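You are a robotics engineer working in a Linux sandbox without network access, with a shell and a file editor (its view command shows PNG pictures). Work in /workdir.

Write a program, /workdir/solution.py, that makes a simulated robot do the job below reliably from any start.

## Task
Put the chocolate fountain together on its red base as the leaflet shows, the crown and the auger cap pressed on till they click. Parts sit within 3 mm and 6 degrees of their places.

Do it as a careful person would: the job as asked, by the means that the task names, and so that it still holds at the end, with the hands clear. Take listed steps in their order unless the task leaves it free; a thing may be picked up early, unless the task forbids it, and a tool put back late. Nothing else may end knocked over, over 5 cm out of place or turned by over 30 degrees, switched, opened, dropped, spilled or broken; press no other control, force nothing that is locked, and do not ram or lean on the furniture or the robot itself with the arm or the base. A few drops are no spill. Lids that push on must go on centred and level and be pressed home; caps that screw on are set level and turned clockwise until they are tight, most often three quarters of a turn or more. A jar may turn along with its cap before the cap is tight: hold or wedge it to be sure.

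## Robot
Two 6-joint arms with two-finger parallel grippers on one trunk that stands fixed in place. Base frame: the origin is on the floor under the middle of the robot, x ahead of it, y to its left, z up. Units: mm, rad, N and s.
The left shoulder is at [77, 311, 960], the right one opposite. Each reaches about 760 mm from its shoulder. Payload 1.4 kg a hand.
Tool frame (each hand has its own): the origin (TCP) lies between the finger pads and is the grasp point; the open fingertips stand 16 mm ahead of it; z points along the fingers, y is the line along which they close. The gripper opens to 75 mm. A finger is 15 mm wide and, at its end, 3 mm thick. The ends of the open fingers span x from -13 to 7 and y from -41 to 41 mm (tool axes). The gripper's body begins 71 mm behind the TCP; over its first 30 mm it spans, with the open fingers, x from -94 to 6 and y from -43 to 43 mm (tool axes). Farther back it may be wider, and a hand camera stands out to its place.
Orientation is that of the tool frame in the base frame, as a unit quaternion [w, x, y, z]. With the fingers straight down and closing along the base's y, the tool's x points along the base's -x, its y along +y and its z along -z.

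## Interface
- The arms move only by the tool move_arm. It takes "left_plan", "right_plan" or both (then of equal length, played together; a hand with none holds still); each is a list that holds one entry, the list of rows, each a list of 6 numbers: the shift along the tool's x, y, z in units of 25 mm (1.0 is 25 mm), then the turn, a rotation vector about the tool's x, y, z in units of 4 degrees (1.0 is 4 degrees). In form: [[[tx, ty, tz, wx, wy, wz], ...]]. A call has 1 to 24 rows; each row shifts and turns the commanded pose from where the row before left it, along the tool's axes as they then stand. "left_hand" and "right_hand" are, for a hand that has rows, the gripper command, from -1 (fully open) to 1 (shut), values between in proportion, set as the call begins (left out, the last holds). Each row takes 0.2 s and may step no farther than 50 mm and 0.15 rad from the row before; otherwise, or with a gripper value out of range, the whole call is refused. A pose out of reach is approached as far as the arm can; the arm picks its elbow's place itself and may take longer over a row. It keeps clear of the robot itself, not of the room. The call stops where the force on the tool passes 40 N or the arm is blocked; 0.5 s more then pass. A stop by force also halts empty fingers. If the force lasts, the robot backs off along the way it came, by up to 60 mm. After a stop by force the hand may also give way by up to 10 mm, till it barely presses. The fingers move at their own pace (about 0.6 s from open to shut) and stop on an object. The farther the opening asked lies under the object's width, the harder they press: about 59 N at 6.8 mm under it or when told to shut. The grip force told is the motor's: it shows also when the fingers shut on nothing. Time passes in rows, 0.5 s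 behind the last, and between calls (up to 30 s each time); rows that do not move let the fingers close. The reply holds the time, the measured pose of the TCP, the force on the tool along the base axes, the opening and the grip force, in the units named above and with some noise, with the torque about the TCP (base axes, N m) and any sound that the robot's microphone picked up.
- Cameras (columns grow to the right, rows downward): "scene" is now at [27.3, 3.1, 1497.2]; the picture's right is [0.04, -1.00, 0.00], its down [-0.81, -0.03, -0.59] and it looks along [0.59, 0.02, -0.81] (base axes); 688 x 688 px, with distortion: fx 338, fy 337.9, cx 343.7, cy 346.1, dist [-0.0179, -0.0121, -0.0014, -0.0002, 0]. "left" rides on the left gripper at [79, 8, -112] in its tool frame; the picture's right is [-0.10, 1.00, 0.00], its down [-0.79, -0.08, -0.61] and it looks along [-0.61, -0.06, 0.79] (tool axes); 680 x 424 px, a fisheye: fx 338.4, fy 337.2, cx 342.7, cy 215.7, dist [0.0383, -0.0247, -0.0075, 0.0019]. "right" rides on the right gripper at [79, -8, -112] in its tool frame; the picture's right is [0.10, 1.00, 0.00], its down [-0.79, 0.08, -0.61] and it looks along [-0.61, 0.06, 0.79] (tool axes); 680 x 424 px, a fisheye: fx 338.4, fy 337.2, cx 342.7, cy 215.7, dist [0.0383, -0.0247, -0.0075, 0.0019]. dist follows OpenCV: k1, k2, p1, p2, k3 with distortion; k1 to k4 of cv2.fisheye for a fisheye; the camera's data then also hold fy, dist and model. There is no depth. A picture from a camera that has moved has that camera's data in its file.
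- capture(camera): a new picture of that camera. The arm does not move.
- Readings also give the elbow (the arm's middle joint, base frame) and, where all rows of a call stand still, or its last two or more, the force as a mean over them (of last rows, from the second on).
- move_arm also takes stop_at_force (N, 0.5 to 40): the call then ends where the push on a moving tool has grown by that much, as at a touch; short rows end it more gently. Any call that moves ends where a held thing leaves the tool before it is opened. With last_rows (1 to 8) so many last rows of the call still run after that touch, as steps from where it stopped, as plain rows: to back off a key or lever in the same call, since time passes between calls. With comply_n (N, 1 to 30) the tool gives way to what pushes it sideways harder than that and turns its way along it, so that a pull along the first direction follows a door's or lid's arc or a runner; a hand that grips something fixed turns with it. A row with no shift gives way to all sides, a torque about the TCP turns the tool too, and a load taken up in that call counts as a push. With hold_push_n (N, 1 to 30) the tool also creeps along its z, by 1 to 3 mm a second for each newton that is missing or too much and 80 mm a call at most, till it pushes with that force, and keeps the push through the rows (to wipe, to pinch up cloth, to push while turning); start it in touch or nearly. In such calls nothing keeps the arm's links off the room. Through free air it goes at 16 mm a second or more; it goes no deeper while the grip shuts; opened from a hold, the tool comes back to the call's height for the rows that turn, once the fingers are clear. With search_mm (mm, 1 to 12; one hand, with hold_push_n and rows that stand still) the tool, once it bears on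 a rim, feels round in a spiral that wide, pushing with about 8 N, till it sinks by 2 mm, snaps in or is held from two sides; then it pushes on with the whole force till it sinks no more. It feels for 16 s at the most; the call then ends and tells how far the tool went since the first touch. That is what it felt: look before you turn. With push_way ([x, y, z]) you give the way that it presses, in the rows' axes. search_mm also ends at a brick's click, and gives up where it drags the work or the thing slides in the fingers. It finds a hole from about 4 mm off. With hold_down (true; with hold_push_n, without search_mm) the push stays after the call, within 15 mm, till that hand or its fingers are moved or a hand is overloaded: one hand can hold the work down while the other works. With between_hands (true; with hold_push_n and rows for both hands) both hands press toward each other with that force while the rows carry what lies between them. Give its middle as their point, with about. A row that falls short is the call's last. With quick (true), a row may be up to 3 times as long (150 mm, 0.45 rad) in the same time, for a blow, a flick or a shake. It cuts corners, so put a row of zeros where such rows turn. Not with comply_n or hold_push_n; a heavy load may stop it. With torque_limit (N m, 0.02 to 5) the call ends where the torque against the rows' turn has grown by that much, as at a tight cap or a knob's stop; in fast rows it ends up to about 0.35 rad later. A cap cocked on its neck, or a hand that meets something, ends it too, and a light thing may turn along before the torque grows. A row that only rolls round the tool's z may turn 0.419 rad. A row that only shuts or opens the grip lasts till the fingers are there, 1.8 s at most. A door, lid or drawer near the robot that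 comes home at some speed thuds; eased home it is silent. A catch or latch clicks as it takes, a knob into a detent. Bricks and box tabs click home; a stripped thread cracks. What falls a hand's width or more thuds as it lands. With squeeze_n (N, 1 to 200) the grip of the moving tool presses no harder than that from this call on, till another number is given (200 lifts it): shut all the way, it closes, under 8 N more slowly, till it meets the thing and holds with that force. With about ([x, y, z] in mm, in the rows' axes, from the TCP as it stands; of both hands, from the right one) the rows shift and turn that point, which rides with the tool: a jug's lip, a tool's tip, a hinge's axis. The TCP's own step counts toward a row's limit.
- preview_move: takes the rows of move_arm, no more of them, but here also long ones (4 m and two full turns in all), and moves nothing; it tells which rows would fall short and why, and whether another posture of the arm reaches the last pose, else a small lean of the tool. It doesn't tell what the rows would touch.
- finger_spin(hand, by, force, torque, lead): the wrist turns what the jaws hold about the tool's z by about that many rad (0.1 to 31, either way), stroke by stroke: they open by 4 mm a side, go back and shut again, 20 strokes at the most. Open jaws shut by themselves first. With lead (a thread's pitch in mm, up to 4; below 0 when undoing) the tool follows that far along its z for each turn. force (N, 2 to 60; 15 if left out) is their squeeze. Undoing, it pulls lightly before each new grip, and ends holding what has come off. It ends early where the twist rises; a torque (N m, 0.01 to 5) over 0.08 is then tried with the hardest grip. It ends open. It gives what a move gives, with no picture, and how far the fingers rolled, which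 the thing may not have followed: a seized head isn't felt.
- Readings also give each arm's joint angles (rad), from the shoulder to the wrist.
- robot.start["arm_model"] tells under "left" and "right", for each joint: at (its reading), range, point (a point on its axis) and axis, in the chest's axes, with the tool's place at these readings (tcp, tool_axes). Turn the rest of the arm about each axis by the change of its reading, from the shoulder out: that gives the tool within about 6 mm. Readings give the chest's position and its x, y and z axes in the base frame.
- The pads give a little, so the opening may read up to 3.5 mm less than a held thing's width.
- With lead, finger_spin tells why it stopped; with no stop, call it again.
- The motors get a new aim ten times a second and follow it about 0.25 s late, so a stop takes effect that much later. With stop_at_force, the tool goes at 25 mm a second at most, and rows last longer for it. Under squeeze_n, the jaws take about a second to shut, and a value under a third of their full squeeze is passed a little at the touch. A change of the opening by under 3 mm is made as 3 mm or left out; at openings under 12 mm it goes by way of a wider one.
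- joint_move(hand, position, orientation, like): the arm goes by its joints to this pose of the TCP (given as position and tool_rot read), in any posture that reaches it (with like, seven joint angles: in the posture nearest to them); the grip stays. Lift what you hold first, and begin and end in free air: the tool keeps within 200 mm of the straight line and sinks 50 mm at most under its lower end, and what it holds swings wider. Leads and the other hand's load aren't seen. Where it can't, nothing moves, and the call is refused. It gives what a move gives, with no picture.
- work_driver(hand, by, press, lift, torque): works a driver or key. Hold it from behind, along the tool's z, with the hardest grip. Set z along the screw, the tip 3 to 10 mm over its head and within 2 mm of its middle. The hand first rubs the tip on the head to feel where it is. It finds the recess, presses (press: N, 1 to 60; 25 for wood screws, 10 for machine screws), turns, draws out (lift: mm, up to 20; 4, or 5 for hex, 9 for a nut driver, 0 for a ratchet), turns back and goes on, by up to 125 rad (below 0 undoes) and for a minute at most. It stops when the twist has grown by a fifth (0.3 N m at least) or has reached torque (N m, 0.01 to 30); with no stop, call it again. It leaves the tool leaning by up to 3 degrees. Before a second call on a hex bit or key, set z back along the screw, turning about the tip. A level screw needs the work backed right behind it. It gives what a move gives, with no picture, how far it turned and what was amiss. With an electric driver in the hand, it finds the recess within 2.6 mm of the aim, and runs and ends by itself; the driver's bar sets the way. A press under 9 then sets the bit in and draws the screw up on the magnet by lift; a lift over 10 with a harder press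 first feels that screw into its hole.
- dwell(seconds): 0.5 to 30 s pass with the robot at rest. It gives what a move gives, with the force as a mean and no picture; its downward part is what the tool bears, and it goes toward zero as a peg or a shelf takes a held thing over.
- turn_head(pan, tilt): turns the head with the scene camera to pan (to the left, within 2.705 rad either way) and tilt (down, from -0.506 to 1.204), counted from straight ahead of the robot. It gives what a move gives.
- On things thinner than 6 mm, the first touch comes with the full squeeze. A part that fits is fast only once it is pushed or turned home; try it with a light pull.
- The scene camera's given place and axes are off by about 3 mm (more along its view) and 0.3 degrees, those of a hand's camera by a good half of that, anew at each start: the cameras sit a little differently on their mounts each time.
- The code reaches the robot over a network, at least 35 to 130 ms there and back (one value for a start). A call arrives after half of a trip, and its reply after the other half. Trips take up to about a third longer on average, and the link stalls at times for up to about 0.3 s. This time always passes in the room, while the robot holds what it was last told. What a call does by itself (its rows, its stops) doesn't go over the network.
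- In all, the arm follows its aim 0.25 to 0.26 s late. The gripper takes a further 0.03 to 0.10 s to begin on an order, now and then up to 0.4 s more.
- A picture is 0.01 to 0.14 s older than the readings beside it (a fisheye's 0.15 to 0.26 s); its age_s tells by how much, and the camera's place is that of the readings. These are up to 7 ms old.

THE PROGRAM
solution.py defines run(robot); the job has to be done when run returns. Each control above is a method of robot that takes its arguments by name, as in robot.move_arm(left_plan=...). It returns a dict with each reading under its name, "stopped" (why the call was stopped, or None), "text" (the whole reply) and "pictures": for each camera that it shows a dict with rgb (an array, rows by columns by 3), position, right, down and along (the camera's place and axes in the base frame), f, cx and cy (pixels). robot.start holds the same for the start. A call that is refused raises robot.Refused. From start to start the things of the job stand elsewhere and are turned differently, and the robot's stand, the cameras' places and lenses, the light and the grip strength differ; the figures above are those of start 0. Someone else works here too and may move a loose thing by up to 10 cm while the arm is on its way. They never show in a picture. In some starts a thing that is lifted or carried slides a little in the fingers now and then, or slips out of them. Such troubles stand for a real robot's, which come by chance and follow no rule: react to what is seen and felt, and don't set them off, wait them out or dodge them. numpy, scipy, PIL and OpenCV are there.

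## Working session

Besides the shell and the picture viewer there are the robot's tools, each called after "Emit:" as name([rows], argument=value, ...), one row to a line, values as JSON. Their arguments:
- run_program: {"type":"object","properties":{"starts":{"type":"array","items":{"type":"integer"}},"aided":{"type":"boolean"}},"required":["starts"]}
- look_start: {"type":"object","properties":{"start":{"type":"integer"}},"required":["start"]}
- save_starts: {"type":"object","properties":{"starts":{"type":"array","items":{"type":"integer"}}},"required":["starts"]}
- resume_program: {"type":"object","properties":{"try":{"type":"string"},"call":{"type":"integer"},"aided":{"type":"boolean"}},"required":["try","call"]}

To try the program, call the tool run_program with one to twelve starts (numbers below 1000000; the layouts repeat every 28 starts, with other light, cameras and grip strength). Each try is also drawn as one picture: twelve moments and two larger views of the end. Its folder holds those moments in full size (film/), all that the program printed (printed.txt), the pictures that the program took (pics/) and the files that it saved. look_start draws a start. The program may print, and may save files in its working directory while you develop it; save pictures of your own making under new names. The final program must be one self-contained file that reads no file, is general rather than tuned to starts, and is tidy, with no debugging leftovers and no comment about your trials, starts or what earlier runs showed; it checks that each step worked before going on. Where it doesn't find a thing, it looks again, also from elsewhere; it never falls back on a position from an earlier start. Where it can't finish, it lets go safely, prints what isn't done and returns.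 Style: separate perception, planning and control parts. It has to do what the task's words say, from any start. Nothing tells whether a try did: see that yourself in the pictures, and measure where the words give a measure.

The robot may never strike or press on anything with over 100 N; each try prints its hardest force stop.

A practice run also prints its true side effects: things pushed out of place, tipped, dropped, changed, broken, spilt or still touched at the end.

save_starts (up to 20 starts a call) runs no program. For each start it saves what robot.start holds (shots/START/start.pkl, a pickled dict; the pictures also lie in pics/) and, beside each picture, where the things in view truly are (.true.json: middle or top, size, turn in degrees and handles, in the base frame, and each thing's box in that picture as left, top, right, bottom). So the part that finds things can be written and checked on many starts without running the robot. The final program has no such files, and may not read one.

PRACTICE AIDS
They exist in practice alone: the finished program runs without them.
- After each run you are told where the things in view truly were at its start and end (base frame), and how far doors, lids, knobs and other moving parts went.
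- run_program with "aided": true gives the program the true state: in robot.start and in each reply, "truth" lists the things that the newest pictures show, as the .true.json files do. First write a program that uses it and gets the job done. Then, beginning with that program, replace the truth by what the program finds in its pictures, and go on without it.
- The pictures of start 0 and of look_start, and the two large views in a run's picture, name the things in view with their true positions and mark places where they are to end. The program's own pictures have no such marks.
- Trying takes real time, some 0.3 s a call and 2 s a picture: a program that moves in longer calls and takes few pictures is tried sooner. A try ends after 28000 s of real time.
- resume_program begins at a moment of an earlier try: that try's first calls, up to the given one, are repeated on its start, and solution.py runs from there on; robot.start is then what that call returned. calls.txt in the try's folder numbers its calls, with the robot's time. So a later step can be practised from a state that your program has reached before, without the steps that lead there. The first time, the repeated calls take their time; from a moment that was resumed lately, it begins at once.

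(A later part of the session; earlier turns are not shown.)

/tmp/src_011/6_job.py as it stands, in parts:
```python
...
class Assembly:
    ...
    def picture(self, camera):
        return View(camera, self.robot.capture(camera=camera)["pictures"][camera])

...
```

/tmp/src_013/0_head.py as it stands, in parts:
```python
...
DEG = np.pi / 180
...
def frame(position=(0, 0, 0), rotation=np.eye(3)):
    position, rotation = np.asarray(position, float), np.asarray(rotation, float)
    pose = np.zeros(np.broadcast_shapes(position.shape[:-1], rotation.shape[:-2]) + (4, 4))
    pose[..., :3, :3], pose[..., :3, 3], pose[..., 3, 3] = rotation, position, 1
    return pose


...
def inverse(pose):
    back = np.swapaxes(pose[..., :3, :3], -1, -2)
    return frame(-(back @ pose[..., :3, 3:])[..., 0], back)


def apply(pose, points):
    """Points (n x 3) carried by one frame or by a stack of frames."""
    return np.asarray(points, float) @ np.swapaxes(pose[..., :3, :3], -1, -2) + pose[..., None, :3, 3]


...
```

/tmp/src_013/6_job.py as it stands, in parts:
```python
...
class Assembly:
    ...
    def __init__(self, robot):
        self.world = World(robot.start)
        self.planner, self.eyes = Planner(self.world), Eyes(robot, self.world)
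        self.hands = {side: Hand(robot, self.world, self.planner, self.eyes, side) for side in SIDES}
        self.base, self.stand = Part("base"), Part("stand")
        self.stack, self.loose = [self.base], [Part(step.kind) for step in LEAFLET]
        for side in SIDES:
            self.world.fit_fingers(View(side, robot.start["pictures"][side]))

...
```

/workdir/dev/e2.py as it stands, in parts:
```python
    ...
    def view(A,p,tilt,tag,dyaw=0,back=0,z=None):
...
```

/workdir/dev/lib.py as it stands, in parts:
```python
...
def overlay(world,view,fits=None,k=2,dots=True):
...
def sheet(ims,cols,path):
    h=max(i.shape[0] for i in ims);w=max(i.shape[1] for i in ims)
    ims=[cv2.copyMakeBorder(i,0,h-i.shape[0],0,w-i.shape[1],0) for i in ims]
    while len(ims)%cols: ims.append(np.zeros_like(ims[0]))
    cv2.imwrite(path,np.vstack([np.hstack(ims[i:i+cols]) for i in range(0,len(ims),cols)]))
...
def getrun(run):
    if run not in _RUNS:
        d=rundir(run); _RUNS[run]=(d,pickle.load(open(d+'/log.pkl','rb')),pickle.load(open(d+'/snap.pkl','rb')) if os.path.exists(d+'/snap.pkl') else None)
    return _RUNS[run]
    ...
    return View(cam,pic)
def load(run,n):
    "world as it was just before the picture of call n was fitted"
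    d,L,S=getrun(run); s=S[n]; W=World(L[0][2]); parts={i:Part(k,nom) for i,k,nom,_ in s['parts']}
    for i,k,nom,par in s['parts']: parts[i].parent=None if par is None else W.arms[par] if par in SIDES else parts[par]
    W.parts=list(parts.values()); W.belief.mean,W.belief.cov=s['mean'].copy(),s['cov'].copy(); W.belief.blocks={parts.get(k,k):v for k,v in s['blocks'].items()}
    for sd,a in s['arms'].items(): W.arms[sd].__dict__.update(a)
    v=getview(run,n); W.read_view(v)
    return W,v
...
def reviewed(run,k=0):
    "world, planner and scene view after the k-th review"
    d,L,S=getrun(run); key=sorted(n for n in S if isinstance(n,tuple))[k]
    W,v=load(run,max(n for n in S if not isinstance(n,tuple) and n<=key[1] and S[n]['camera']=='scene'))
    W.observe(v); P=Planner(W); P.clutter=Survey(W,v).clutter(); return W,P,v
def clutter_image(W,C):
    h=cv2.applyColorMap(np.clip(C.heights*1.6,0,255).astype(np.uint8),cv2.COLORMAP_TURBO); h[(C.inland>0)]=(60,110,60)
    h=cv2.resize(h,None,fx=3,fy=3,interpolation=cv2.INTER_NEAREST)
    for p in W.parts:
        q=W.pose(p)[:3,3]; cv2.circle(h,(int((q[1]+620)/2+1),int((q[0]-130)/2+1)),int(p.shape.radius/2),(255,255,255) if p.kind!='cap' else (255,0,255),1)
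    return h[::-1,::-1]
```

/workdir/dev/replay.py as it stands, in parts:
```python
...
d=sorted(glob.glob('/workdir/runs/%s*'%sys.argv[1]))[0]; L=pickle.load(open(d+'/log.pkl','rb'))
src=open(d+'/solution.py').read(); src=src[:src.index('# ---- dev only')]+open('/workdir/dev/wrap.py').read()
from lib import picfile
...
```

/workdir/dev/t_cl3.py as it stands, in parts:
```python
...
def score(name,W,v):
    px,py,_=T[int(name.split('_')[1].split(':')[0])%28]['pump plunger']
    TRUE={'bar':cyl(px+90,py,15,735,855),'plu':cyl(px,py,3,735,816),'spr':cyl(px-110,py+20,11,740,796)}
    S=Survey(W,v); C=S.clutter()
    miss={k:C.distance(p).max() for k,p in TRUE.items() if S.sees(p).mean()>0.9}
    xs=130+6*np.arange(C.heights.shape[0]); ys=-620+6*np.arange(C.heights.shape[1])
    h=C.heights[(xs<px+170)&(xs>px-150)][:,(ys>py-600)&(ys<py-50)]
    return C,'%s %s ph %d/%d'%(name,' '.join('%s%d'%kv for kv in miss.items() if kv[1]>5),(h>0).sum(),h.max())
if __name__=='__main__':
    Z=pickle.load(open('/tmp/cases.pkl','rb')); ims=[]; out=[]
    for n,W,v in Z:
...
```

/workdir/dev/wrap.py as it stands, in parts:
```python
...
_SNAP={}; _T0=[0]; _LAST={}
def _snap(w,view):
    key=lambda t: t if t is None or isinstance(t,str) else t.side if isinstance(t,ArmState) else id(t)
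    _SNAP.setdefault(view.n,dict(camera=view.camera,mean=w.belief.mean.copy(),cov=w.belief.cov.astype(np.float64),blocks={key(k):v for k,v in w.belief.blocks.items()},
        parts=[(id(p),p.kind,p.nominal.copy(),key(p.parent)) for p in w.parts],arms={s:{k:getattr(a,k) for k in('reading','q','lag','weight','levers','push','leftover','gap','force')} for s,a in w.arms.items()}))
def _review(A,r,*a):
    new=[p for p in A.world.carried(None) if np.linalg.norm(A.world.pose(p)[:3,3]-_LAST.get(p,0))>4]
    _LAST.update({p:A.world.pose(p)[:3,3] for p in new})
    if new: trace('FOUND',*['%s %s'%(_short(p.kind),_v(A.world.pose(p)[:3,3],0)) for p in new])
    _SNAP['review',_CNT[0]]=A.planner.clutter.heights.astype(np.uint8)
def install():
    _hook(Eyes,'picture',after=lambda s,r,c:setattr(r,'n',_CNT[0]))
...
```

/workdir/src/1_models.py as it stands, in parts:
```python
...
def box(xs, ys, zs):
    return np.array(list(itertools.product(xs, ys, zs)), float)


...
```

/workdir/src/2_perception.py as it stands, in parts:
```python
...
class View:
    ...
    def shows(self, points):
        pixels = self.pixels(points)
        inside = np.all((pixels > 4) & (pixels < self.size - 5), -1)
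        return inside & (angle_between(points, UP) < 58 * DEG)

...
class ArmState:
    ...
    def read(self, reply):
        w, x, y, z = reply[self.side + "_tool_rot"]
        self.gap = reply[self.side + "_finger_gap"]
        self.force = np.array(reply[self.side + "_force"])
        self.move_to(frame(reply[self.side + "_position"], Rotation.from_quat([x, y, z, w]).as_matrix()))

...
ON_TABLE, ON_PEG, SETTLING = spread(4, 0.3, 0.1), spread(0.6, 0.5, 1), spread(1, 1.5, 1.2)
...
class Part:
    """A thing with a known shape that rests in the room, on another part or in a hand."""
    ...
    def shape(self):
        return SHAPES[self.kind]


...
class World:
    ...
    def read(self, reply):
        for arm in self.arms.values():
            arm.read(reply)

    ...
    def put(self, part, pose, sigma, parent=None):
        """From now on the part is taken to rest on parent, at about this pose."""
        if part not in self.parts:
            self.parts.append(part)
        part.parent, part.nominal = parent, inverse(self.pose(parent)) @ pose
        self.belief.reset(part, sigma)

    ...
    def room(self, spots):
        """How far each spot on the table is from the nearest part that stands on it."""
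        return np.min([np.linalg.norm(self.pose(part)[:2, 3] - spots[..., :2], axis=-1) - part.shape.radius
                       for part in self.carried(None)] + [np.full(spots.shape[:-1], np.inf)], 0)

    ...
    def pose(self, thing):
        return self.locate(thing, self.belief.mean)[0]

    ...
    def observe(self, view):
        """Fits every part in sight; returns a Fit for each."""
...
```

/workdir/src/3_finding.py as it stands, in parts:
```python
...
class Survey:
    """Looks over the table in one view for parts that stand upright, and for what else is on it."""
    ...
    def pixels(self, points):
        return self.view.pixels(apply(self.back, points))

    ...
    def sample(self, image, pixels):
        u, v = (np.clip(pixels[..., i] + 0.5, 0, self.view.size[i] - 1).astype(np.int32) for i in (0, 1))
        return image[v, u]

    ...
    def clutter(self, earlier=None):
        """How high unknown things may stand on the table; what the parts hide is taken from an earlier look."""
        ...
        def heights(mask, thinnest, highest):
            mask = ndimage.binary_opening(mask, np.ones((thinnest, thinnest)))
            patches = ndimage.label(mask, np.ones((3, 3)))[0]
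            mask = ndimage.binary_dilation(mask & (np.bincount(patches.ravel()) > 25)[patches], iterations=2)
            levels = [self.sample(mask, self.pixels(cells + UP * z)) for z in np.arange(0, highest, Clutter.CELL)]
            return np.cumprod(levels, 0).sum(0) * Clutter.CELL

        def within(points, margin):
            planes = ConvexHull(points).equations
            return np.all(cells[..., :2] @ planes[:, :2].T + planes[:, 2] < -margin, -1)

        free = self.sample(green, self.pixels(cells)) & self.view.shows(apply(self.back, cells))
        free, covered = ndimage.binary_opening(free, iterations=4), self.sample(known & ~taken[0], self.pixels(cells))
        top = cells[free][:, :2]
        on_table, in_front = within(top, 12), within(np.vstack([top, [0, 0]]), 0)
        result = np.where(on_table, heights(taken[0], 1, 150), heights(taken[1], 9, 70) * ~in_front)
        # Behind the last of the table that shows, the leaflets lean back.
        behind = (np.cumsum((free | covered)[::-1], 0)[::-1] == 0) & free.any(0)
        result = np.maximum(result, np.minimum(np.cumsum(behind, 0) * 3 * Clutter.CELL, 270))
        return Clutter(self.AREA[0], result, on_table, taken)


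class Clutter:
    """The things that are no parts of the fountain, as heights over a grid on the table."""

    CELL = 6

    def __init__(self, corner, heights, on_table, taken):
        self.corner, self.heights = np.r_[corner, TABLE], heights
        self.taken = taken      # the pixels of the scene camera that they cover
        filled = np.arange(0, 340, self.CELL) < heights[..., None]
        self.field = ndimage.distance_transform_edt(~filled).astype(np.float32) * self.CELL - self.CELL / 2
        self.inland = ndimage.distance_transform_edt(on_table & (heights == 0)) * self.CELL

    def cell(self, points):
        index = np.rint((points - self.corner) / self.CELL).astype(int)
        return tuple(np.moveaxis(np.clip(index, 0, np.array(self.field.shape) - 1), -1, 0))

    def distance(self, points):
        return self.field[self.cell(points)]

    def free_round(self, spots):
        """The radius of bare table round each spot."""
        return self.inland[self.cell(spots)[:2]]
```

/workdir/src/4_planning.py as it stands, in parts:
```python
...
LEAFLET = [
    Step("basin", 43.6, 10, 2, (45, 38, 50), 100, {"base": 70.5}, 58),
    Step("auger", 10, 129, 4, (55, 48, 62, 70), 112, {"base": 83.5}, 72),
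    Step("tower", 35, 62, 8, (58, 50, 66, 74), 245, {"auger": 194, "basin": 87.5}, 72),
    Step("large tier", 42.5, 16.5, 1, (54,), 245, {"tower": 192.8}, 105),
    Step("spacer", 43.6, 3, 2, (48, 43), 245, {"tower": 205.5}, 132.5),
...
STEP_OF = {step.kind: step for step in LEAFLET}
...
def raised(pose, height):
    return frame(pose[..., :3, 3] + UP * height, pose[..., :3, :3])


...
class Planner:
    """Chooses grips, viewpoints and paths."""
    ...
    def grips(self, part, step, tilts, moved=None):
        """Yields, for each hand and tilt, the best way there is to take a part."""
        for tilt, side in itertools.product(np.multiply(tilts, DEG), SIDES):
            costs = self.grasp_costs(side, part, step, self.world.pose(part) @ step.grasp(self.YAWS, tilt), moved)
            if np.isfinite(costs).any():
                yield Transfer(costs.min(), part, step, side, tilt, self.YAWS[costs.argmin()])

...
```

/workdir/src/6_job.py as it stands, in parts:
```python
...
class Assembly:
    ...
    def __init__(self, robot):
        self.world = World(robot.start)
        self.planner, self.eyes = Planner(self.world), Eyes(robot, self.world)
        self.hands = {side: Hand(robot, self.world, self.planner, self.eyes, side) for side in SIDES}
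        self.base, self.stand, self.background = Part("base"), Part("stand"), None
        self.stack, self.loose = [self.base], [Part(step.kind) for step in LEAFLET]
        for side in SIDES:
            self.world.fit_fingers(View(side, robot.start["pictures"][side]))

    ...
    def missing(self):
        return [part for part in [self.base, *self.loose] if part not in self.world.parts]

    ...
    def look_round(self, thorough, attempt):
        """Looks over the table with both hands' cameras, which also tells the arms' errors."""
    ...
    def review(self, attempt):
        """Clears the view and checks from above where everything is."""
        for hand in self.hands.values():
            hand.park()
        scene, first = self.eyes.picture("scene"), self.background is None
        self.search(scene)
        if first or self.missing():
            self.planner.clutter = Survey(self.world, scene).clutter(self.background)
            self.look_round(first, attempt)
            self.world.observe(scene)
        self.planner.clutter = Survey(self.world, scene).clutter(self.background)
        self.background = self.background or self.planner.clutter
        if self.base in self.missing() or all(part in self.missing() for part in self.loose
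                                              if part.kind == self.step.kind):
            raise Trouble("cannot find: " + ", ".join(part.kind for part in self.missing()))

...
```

View /workdir/dev/a.png

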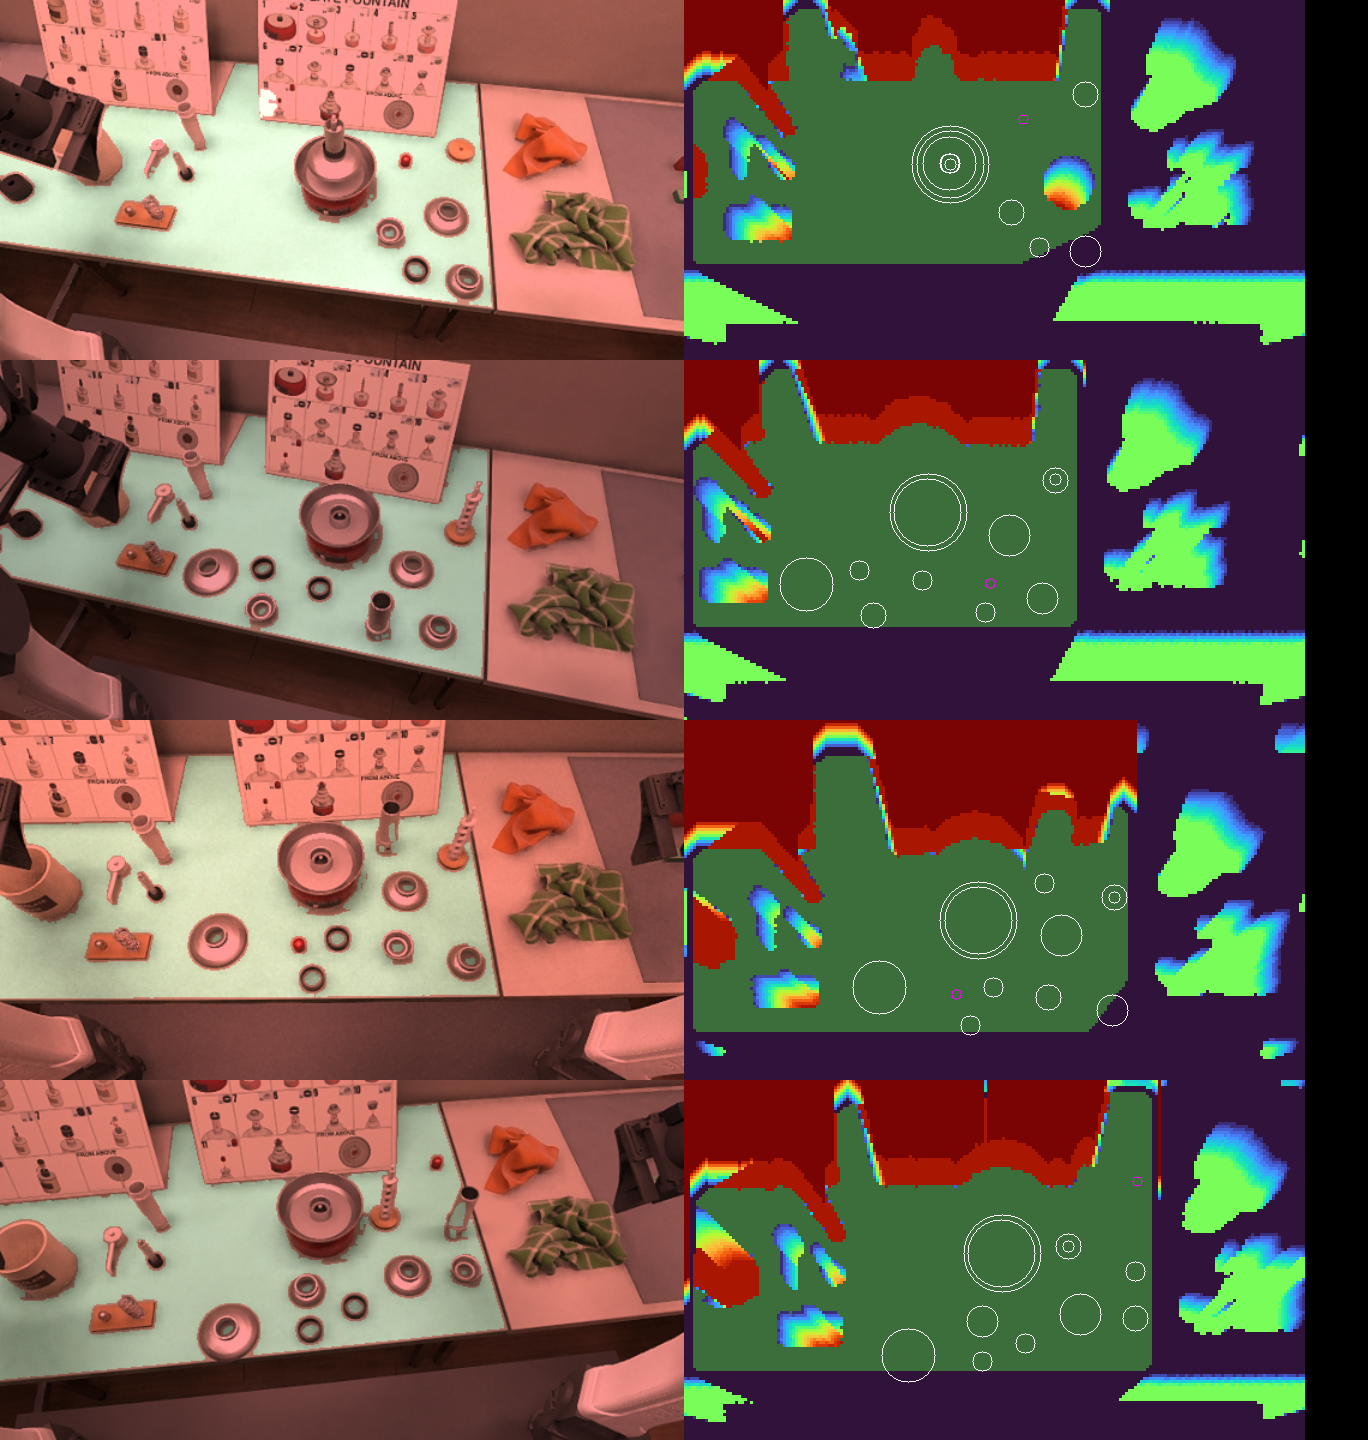

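```bash
cd /workdir; python3 - <<'E'
p='src/3_finding.py'; s=open(p).read()
old=s[s.index("        on_table, in_front = within(top, 12)"):s.index("        return Clutter(self.AREA[0]")]
new='''        on_table, beside = within(top, 12), ~within(top, 0) & (cells[..., 0] > top[:, 0].min())
        result = on_table * heights(taken[0], 1, 150) + beside * heights(taken[1], 9, 70)
        # Behind the last of the table that shows, the leaflets lean back; they go on behind the parts.
        behind = (np.cumsum((free | covered)[::-1], 0)[::-1] == 0) & free.any(0)
        behind = ndimage.binary_opening(behind, np.ones((1, 5)))
        behind |= covered & ndimage.binary_closing(behind, np.ones((1, 21)))
        result = np.maximum(result, np.minimum(np.cumsum(behind, 0) * 3 * Clutter.CELL, 270))
'''
s=s.replace(old,new)
open(p,'w').write(s)
p='src/6_job.py'; s=open(p).read()
s=s.replace("self.base, self.stand, self.background = Part(\"base\"), Part(\"stand\"), None","self.base, self.stand = Part(\"base\"), Part(\"stand\")")
s=s.replace('''        scene, first = self.eyes.picture("scene"), self.background is None
''','''        scene, earlier = self.eyes.picture("scene"), self.planner.clutter
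''').replace('''        if first or self.missing():
            self.planner.clutter = Survey(self.world, scene).clutter(self.background)
            self.look_round(first, attempt)''','''        if earlier is None or self.missing():
            self.planner.clutter = Survey(self.world, scene).clutter(earlier)
            self.look_round(earlier is None, attempt)''').replace('''        self.planner.clutter = Survey(self.world, scene).clutter(self.background)
        self.background = self.background or self.planner.clutter
''','''        self.planner.clutter = Survey(self.world, scene).clutter(earlier)
''')
open(p,'w').write(s)
E
cd dev; export OMP_NUM_THREADS=1 OPENBLAS_NUM_THREADS=1; python3 t_cl3.py >/tmp/o1 & python3 t_plan.py 015_start46:0,015_start50:0,015_start49:0; wait; cat /tmp/o1; grep -E "PICK|FOUND" ../runs/015_start46/trace.txt | cut -c1-250
```

```text
40 13_48:1 bar5 ph 285/150 | 13_48:6 bar5 ph 301/150 | 14_48:1 bar5 ph 0/0 | 14_48:6 bar5 ph 0/0 | 14_49:1  ph 85/150 | 15_30:6  ph 217/150 | 15_33:1  ph 677/150 | 15_33:6  ph 5/150 | 15_34:1  ph 653/150 | 15_35:1  ph 7/150 | 15_35:6  ph 30/150 | 15_36:1  ph 6/150 | 15_36:6  ph 6/150 | 15_39:1  ph 1/150 | 15_39:6  ph 2/150 | 15_41:1  ph 1/150 | 15_41:6  ph 1/150 | 15_46:6 bar5 ph 0/0 | 15_54:6  ph 1/150
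[27] FOUND spa 293,8,730 spa 294,115,730 lar 321,310,730 cro 275,-71,730 bas 441,69,730 bsn 491,250,730 sml 284,-173,730 med 416,-85,730 cap 550,36,730 tow 464,-179,730 stn 523,-61,730
[27] PICK basin 491,250,730 left tilt 45 yaw 6 cost 0.2 
[80] PICK auger 523,-61,740 left tilt 55 yaw -36 cost 0.2 
[132] PICK tower 464,-179,730 left tilt 58 yaw -48 cost 0.2 
[201] PICK large tier 321,310,730 right tilt 54 yaw 60 cost 0.2 
[259] PICK spacer 294,115,730 right tilt 48 yaw 60 cost 0.5 
[315] PICK medium tier 417,-85,730 right tilt 50 yaw 84 cost 0.7 
[372] PICK spacer 293,7,730 right tilt 43 yaw 72 cost 1.2 
[473] PICK small tier 284,-174,730 left tilt 50 yaw -66 cost 0.9 
[525] PICK crown 276,-71,730 left tilt 50 yaw -78 cost 0.3 Traceback (most recent call last):
  File "/workdir/dev/t_plan.py", line 4, in <module>
    base=[p for p in W.parts if p.kind=='base'][0]; stack=[base]; out=[]; t=time.time(); foot=W.pose(base)[:3,3]
         ~~~~~~~~~~~~~~~~~~~~~~~~~~~~~~~~~~~~~~^^^
IndexError: list index out of range
```

```bash
cd /workdir/dev; export OMP_NUM_THREADS=1 OPENBLAS_NUM_THREADS=1; cat > t46.py <<'E'
from lib import *
run='015_start46'; d,L,S=getrun(run); keys=sorted(n for n in S if isinstance(n,tuple))
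W,P,v=reviewed(run,1)
bs=[p for p in W.parts if p.kind=='basin'][0]; W.put(bs,frame([491,250,730]),ON_TABLE)
base=[p for p in W.parts if p.kind=='base'][0]; cap=[p for p in W.parts if p.kind=='cap'][0]; st=STEP_OF['cap']
for name,C in (('new',P.clutter),('old',Clutter(Survey.AREA[0],S[keys[0]].astype(float),S[keys[0]]==0,None)),('none',None)):
    P.clutter=C; moved={}; loose=[]
    for s in LEAFLET: loose.append([p for p in W.parts if p.kind==s.kind and p not in loose][0])
    print(name)
    for p,s in zip(loose,LEAFLET):
        if s.kind in('basin','auger','tower','cap'): print('  before',s.kind,[(o.side[0],round(o.tilt/DEG),round(o.yaw/DEG),round(float(o.cost),1)) for o in P.grips(cap,st,st.tilts+P.STEEP,moved)])
        moved[p]=raised(W.pose(base),s.seat)
E
python3 t46.py; sed -n '/\[372\] PICK/,/\[473\] PICK/p' ../runs/015_start46/trace.txt | grep -v "see " | cut -c1-110 | awk 'NR>12' | head -50
```

```text
new
  before basin []
  before auger []
  before tower []
  before cap []
old
  before basin []
  before auger []
  before tower []
  before cap []
none
  before basin [('l', 48, -102, 3.8), ('l', 43, -102, 3.8), ('l', 36, -96, 3.6), ('l', 20, -48, 0.7), ('l', -18, 84, 3.3), ('l', -30, 84, 3.6)]
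  before auger []
  before tower []
  before cap []
[409]   steer 1.2 h=207.3 off -1.1,0.7 ln -0.1,0.4 stall 0.3 lead 1.4,-1.4,-0.5 F 1,0,-0
[410]   steer 0.5 h=206.7 off -0.9,0.3 ln -0.2,0.5 stall 0.2 lead 1.8,-1.3,-0.4 F 0,1,0
[411]   steer 0.5 h=207.0 off -0.5,0.4 ln -0.2,0.5 stall 1.0 lead 2.3,-1.6,-1.0 F 1,1,1
[412]   steer 0.5 h=207.1 off 0.3,-0.0 ln -0.3,0.4 stall 1.6 lead 2.0,-1.6,-1.7 F 1,1,-0
[413]   steer 5.6 h=206.9 off 3.3,3.3 ln -1.1,-0.8 stall 7.1 lead -1.3,-4.6,-7.1 F 1,2,1
[414]   steer 0.5 h=207.0 off 2.1,1.7 ln -0.4,-0.6 stall 7.6 lead -3.3,-5.9,-7.0 F -1,-1,-0
[415]   steer 0.5 h=206.7 off 1.1,0.5 ln -0.2,-0.2 stall 7.9 lead -4.2,-6.6,-7.2 F -0,-0,0
[416]   steer 0.5 h=206.8 off 1.0,0.4 ln -0.2,-0.2 stall 8.4 lead -5.2,-7.1,-7.8 F 1,1,2
[417]   steer 0.5 h=206.4 off -0.3,-0.3 ln -0.2,-0.3 stall 8.5 lead -5.1,-7.0,-8.2 F 2,1,2
[418]   steer 4.9 h=206.8 off 0.9,0.9 ln -0.5,-0.6 stall 13.8 lead -6.1,-7.7,-13.3 F 1,2,3
[419]   steer -11.8 h=207.2 off -6.3,-5.5 ln 1.3,0.9 stall 2.4 lead 0.2,-2.2,-2.0 F 0,0,0
[420]   steer -6.0 h=210.3 off -1.9,-2.2 ln 0.6,0.5 stall 0.0 lead 2.0,-0.5,0.8 F -1,-1,-1
[421]   steer -2.8 h=215.7 off 2.1,1.3 ln -0.0,0.1 stall 2.5 lead 0.4,-1.8,-1.6 F 1,0,2
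[423]   held 13.5,-0.0,15.8,45.8 gap 41.8 at 444.7,70.4,945.1
[424]   steer 4.0 h=206.1 off -2.0,0.6 ln 0.3,0.4 stall 0.0 lead 1.2,-1.9,2.5 F 1,1,2
[426]   held 13.4,-0.0,15.8,45.8 gap 41.8 at 440.9,69.4,936.7
[427]   steer 0.5 h=205.5 off -1.6,0.2 ln 0.2,0.4 stall 0.0 lead 2.4,-1.8,2.7 F 2,0,-0
[429]   held 13.4,-0.1,15.8,45.8 gap 41.8 at 441.2,68.9,936.1
[430]   steer 0.5 h=205.5 off -1.6,0.3 ln 0.1,0.3 stall 0.4 lead 3.8,-2.0,2.2 F 1,1,0
[432]   held 13.5,-0.1,15.8,45.7 gap 41.8 at 441.4,68.9,936.1
[433]   steer 0.5 h=205.4 off -1.5,-0.1 ln 0.0,0.2 stall 0.7 lead 5.2,-1.9,1.8 F 0,0,0
[435]   held 13.4,-0.1,15.7,45.7 gap 41.8 at 441.4,68.8,936.1
[436]   steer 0.5 h=205.8 off -0.3,-0.8 ln 0.0,0.1 stall 1.3 lead 5.4,-1.0,1.1 F 0,1,0
[438]   held 13.5,-0.1,15.7,45.7 gap 41.8 at 442.7,67.8,936.2
[439]   steer 0.5 h=205.9 off -0.3,-0.8 ln 0.0,0.0 stall 1.9 lead 6.0,-0.6,0.5 F 1,0,0
[441]   held 13.5,-0.1,15.7,45.6 gap 41.8 at 442.6,68.0,936.3
[442]   steer 0.5 h=205.7 off -0.2,-0.8 ln 0.0,-0.1 stall 2.2 lead 6.6,-0.2,0.1 F 1,-0,0
[444]   held 13.4,-0.1,15.7,45.5 gap 41.8 at 442.4,67.9,936.4
[445]   steer 0.5 h=205.2 off -0.1,-0.8 ln -0.1,-0.2 stall 1.9 lead 7.2,0.0,0.3 F 1,0,0
[447]   held 13.4,-0.1,15.6,45.5 gap 41.8 at 442.6,68.3,935.9
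[448]   steer 0.5 h=205.2 off -0.1,-0.2 ln -0.1,-0.3 stall 2.2 lead 7.3,0.1,-0.0 F 0,1,-1
[450]   held 13.4,-0.1,15.6,45.3 gap 41.8 at 442.6,68.8,936.0
[451]   steer 0.5 h=204.5 off -1.1,-0.7 ln 0.1,-0.3 stall 0.0 lead 8.3,0.8,0.5 F -2,-2,-1
[453]   held 13.3,-0.1,15.6,45.2 gap 41.8 at 441.2,68.4,935.3
[454]   steer 0.5 h=204.7 off -1.1,-0.3 ln -0.0,-0.5 stall 0.4 lead 9.2,1.2,-0.0 F -1,-1,0
[456]   held 13.3,-0.1,15.6,45.1 gap 41.8 at 441.3,68.5,935.4
[457]   steer 3.4 h=202.5 off -0.9,-0.0 ln 0.1,-0.4 stall 0.0 lead 10.0,1.2,-0.9 F 0,-2,1
[459]   held 13.2,-0.1,15.6,44.9 gap 41.8 at 441.5,68.7,933.2
[459]  threaded
[460]   steer 25.0 h=178.0 off -1.2,0.3 ln -0.1,-0.5 stall 0.0 lead 11.1,0.7,-1.4 F 0,-1,0
[461]   steer 10.6 h=166.3 off -1.3,0.1 ln 0.1,-0.4 stall 0.0 lead 11.8,1.0,-0.4 F 0,0,1
[462]   steer 4.0 h=164.6 off -0.2,0.6 ln -0.1,-0.4 stall 2.4 lead 12.2,0.2,-2.8 F -0,-2,2
[463]   steer 4.0 h=165.5 off 0.9,1.8 ln -0.4,-0.8 stall 7.2 lead 11.0,-1.2,-7.6 F 1,0,4
[463]  sunk True
[464]   steer -5.2 h=164.2 off -1.2,-0.2 ln 0.1,-0.1 stall 0.7 lead 12.0,-0.7,-1.1 F -2,-1,0
[465]  grip right 57.6 gap 57.8 at 439.9,67.1,915.1 lead 12.0,-0.7,-1.1
[468] STACK base 440.9,68.5,729.8 | spa 1.6,0.7,133.7 0.3 | med 1.7,0.8,137.5 0.3 | spa 0.7,0.2,165.1 0.8 t=69
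[470]  travel left 322,449,1010 yaw -9 tilt 22
[472]  travel right 325,-452,1013 yaw 10 tilt 22
[473] PICK small tier 284,-174,730 left tilt 50 yaw -66 cost 0.9 
```

```bash
cd /workdir/dev; export OMP_NUM_THREADS=1 OPENBLAS_NUM_THREADS=1; python3 - <<'E'
import json,glob
for n in (18,1026):
  for x in json.load(open('/workdir/shots/%d/pics/000_scene.true.json'%n))['things']:
    if x['name']=='leaflet': print({k:v for k,v in x.items()})
E
cat > t_leaf.py <<'E'
from lib import *
run='015_start46'; ims=[]
for n in (14,25):
    W,v=load(run,n); W.observe(v); im=overlay(W,v,k=1,dots=False)
    back=inverse(W.pose(v))
    for z in (0,100,200,265):
        for x,col in ((594+z/3,(255,0,0)),):
            for u in v.pixels(apply(back,box([x],np.arange(-200,330,6),[730+z]))):
                u=np.array(im.shape[1::-1])-u; cv2.circle(im,tuple(u.astype(int)),1,col,-1)
    ims.append(im)
sheet(ims,2,'a.png')
E
python3 t_leaf.py
```

```text
(no output)
```

View /workdir/dev/a.png

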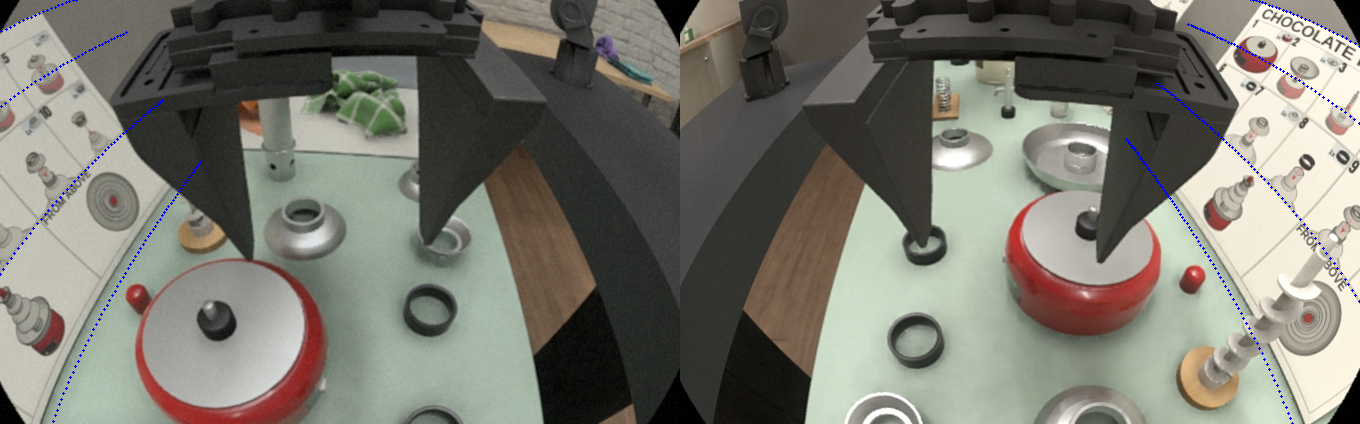

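```bash
cd /workdir/dev; export OMP_NUM_THREADS=1 OPENBLAS_NUM_THREADS=1; cat > t_leaf.py <<'E'
from lib import *
for run,ns in (('015_start46',(25,14)),('015_start50',(25,14)),('015_start49',(25,14))):
    W1,P,sc=reviewed(run,1); S1=Survey(W1,sc)
    for n in ns:
        W,v=load(run,n); W.observe(v); S2=Survey(W,v); best=[]
        g1,g2=(cv2.GaussianBlur(x.rgb.mean(2),(0,0),s)-cv2.GaussianBlur(x.rgb.mean(2),(0,0),5*s) for x,s in((sc,1),(v,2)))
        yz=box(np.arange(-120,150,3),np.arange(10,230,3),[0])
        for x0 in range(540,640,3):
            for sl in np.arange(0.1,0.7,0.03):
                p=np.c_[x0+sl*yz[:,1],yz[:,0],730+yz[:,1]]; ok=v.shows(apply(S2.back,p))&sc.shows(apply(S1.back,p))
                if ok.sum()<300: continue
                a,b=S1.sample(g1,S1.pixels(p[ok])),S2.sample(g2,S2.pixels(p[ok])); best.append((np.corrcoef(a,b)[0,1],x0,sl))
        print(run,n,np.array(max(best or [(0,0,0)])), end=' ')
    C=P.clutter; j=C.cell(np.array([500,0,730.]))[1]; i=np.flatnonzero(C.heights[:,j]>0); print('map',130+6*i[:4],C.heights[i[:4],j])
E
python3 t_leaf.py; grep -l leaflet ../shots/*/pics/*.true.json | head -3; python3 - <<'E'
import json,glob
for f in glob.glob('/workdir/shots/*/pics/*.true.json'):
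  for x in json.load(open(f))['things']:
    if x['name']=='leaflet': print(f.split('/')[3],{k:v for k,v in x.items() if k in('centre','size','turn')})
E
```

```text
015_start46 25 [  0.85 600.     0.58] 015_start46 14 [  0.9  603.     0.55] map [598 604 610 616] [150 150 150 150]
015_start50 25 [  0.77 597.     0.58] 015_start50 14 [  0.92 597.     0.58] map [598 604 610 616] [150 150 150 150]
015_start49 25 [  0.87 549.     0.55] 015_start49 14 [  0.95 546.     0.58] map [550 556 562 568] [150 150 150 150]
../shots/1001/pics/000_left.true.json
../shots/1001/pics/000_right.true.json
../shots/1001/pics/000_scene.true.json
17 {'centre': [639.0, 33.0, 863.0], 'size': [420.0, 193.0, 265.0]}
17 {'centre': [639.0, 33.0, 863.0], 'size': [420.0, 193.0, 265.0]}
17 {'centre': [639.0, 33.0, 863.0], 'size': [420.0, 193.0, 265.0]}
1028 {'centre': [634.0, -59.0, 863.0], 'size': [420.0, 193.0, 265.0]}
1028 {'centre': [634.0, -59.0, 863.0], 'size': [420.0, 193.0, 265.0]}
1028 {'centre': [634.0, -59.0, 863.0], 'size': [420.0, 193.0, 265.0]}
1031 {'centre': [680.0, 98.0, 863.0], 'size': [420.0, 193.0, 265.0]}
1031 {'centre': [680.0, 98.0, 863.0], 'size': [420.0, 193.0, 265.0]}
1031 {'centre': [680.0, 98.0, 863.0], 'size': [420.0, 193.0, 265.0]}
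1025 {'centre': [639.0, 33.0, 863.0], 'size': [420.0, 193.0, 265.0]}
1025 {'centre': [639.0, 33.0, 863.0], 'size': [420.0, 193.0, 265.0]}
1025 {'centre': [639.0, 33.0, 863.0], 'size': [420.0, 193.0, 265.0]}
1001 {'centre': [639.0, 37.0, 863.0], 'size': [420.0, 193.0, 265.0]}
1001 {'centre': [639.0, 37.0, 863.0], 'size': [420.0, 193.0, 265.0]}
1001 {'centre': [639.0, 37.0, 863.0], 'size': [420.0, 193.0, 265.0]}
```

```bash
cd /workdir; python3 - <<'E'
p='src/3_finding.py'; s=open(p).read()
old=s[s.index("        behind = ndimage.binary_opening(behind, np.ones((1, 5)))"):s.index("        return Clutter(self.AREA[0]")]
new='''        behind = ndimage.binary_opening(behind, np.ones((1, 21)))
        behind |= covered & ndimage.binary_closing(behind, np.ones((1, 21)))
        behind[:-1] |= behind[1:]
        result = np.where(behind, np.minimum(np.cumsum(behind, 0) * 2 * Clutter.CELL, 270), result)
'''
s=s.replace(old,new)
open(p,'w').write(s)
p='dev/wrap.py'; s=open(p).read()
s=s.replace("""    _SNAP['review',_CNT[0]]=A.planner.clutter.heights.astype(np.uint8)
""","""    _SNAP['review',_CNT[0]]=A.planner.clutter.heights.astype(np.int16)
    class V: n='after%d'%_CNT[0]; camera=''
    _snap(A.world,V); _SNAP[V.n]['taken']=np.packbits(A.planner.clutter.taken)
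""")
open(p,'w').write(s)
p='dev/lib.py'; s=open(p).read()
s=s.replace('''def load(run,n):
    "world as it was just before the picture of call n was fitted"
    d,L,S=getrun(run); s=S[n];''','''def load(run,n,key=None):
    "world as it was just before the picture of call n was fitted"
    d,L,S=getrun(run); s=S[key or n];''')
old=s[s.index("    W,v=load(run,max("):s.index("def clutter_image")]
new='''    n=max(n for n in S if isinstance(n,int) and n<=key[1] and S[n]['camera']=='scene')
    if 'after%d'%key[1] in S:
        W,v=load(run,n,'after%d'%key[1]); P=Planner(W); C=Survey(W,v).clutter()
        C.taken=np.unpackbits(S['after%d'%key[1]]['taken'])[:C.taken.size].reshape(C.taken.shape)>0
        P.clutter=Survey(W,v).clutter(C); return W,P,v
    W,v=load(run,n)
    if k==0:
        W=load(run,max(n for n in S if isinstance(n,int) and n<=key[1]))[0]
    W.observe(v); P=Planner(W); P.clutter=Survey(W,v).clutter(); return W,P,v
'''
s=s.replace(old,new); open(p,'w').write(s)
E
cd dev; export OMP_NUM_THREADS=1 OPENBLAS_NUM_THREADS=1; python3 t46.py | head -5 & python3 t_plan.py 015_start46:0,015_start50:0,015_start49:0; wait; python3 t_cl3.py 15_46:1,15_41:1,15_34:6
```

```text
new
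  before basin []
  before auger []
  before tower []
  before cap []
015_start46:0 [441.  69.] 22s sma:r50 3.0 | cap:NONE[550.  36.]
015_start50:0 [419.  42.] 18s lar:r54 1.9 | spa:l48 1.9 | cro:r45 2.0 | cap:NONE[560.  73.]
015_start49:0 [403.  44.] 44s RELAY crown [279.  48.]->[472. -88.] r20 4.4 | spa:r48 2.3 | RELAY small tier [ 261. -251.]->[280. 200.] r20 4.1 | RELAY cap [ 237. -181.]->[ 448. -112.] r-18 4.0
3 15_41:1  ph 1/150
```

View /workdir/dev/a.png

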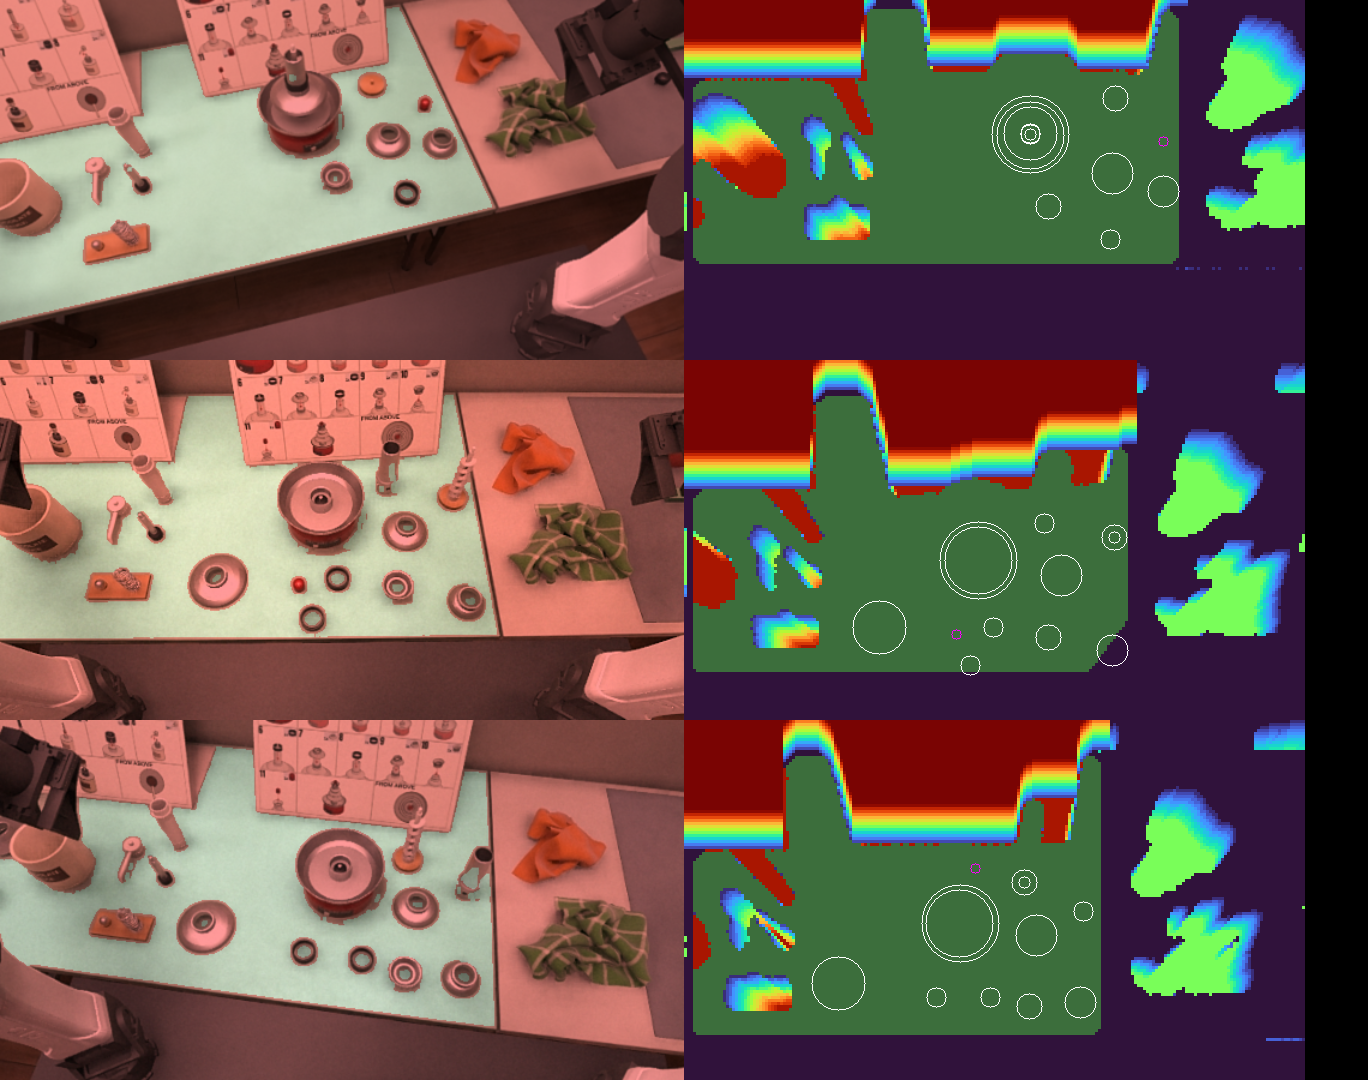

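```bash
cd /workdir; python3 - <<'E'
p='src/3_finding.py'; s=open(p).read()
old=s[s.index("        free = self.sample(green, self.pixels(cells))"):s.index("class Clutter:")]
new='''        free = self.sample(green, self.pixels(cells)) & self.view.shows(apply(self.back, cells))
        free = ndimage.binary_opening(free, iterations=4) | (self.world.room(cells) < 0)
        top = cells[free][:, :2]
        on_table, beside = within(top, 12), ~within(top, 0) & (cells[..., 0] > top[:, 0].min())
        result = on_table * heights(taken[0], 1, 150) + beside * heights(taken[1], 9, 70)
        behind = np.arange(len(xs))[:, None] - self.back_edge(free, self.sample(taken[0], self.pixels(cells)))
        result = np.where(behind > -3, np.clip(2 * Clutter.CELL * (behind + 1), 0, 270), result)
        return Clutter(self.AREA[0], result, on_table, taken)

    @staticmethod
    def back_edge(free, taken):
        """For each column of cells, the row where the free table ends and the leaflets lean back."""
        rows, columns = np.indices(free.shape)
        last = np.max(rows * free, 0)
        shown = np.flatnonzero(free.any(0) & np.all(taken | (np.abs(rows - last - 3) > 1), 0))
        edge = np.full(len(last), len(free))
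        for side in ("previous", "next") if len(shown) > 1 else ():
            edge = np.fmin(edge, interp1d(shown, last[shown], side, bounds_error=False)(columns[0]))
        return ndimage.grey_closing(np.where(free.any(0), np.maximum(edge, last), 2 * len(free)), 21)


'''
s=s.replace(old,new)
open(p,'w').write(s)
E
cd dev; export OMP_NUM_THREADS=1 OPENBLAS_NUM_THREADS=1; python3 t46.py | head -5 & cat > t_maps.py <<'E'
from t_cl3 import *
Z=pickle.load(open('/tmp/cases.pkl','rb')); ims=[]; out=[]
for n,W,v in Z:
    if n.endswith(sys.argv[1]) and n[:2]!='13':
        C,t=score(n,W,v); out.append(t); im=cv2.resize(clutter_image(W,C),None,fx=2/3,fy=2/3,interpolation=cv2.INTER_AREA); cv2.putText(im,n,(5,230),0,0.6,(255,255,255)); ims.append(im)
print(' | '.join(o for o in out if not o.endswith('  ph 0/0'))); sheet(ims,3,'a.png')
E
python3 t_maps.py :1; wait
```

```text
14_39:1  ph 37/12 | 14_48:1 bar5 ph 0/0 | 14_49:1  ph 85/150 | 15_33:1  ph 681/150 | 15_34:1  ph 653/150 | 15_35:1  ph 34/12 | 15_36:1  ph 76/24 | 15_39:1  ph 38/12
new
  before basin [('l', 48, -102, 4.0), ('l', 43, -102, 3.8), ('l', 36, -96, 3.6), ('l', 20, -54, 1.4), ('l', -18, 84, 4.2)]
  before auger []
  before tower []
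  before cap []
```

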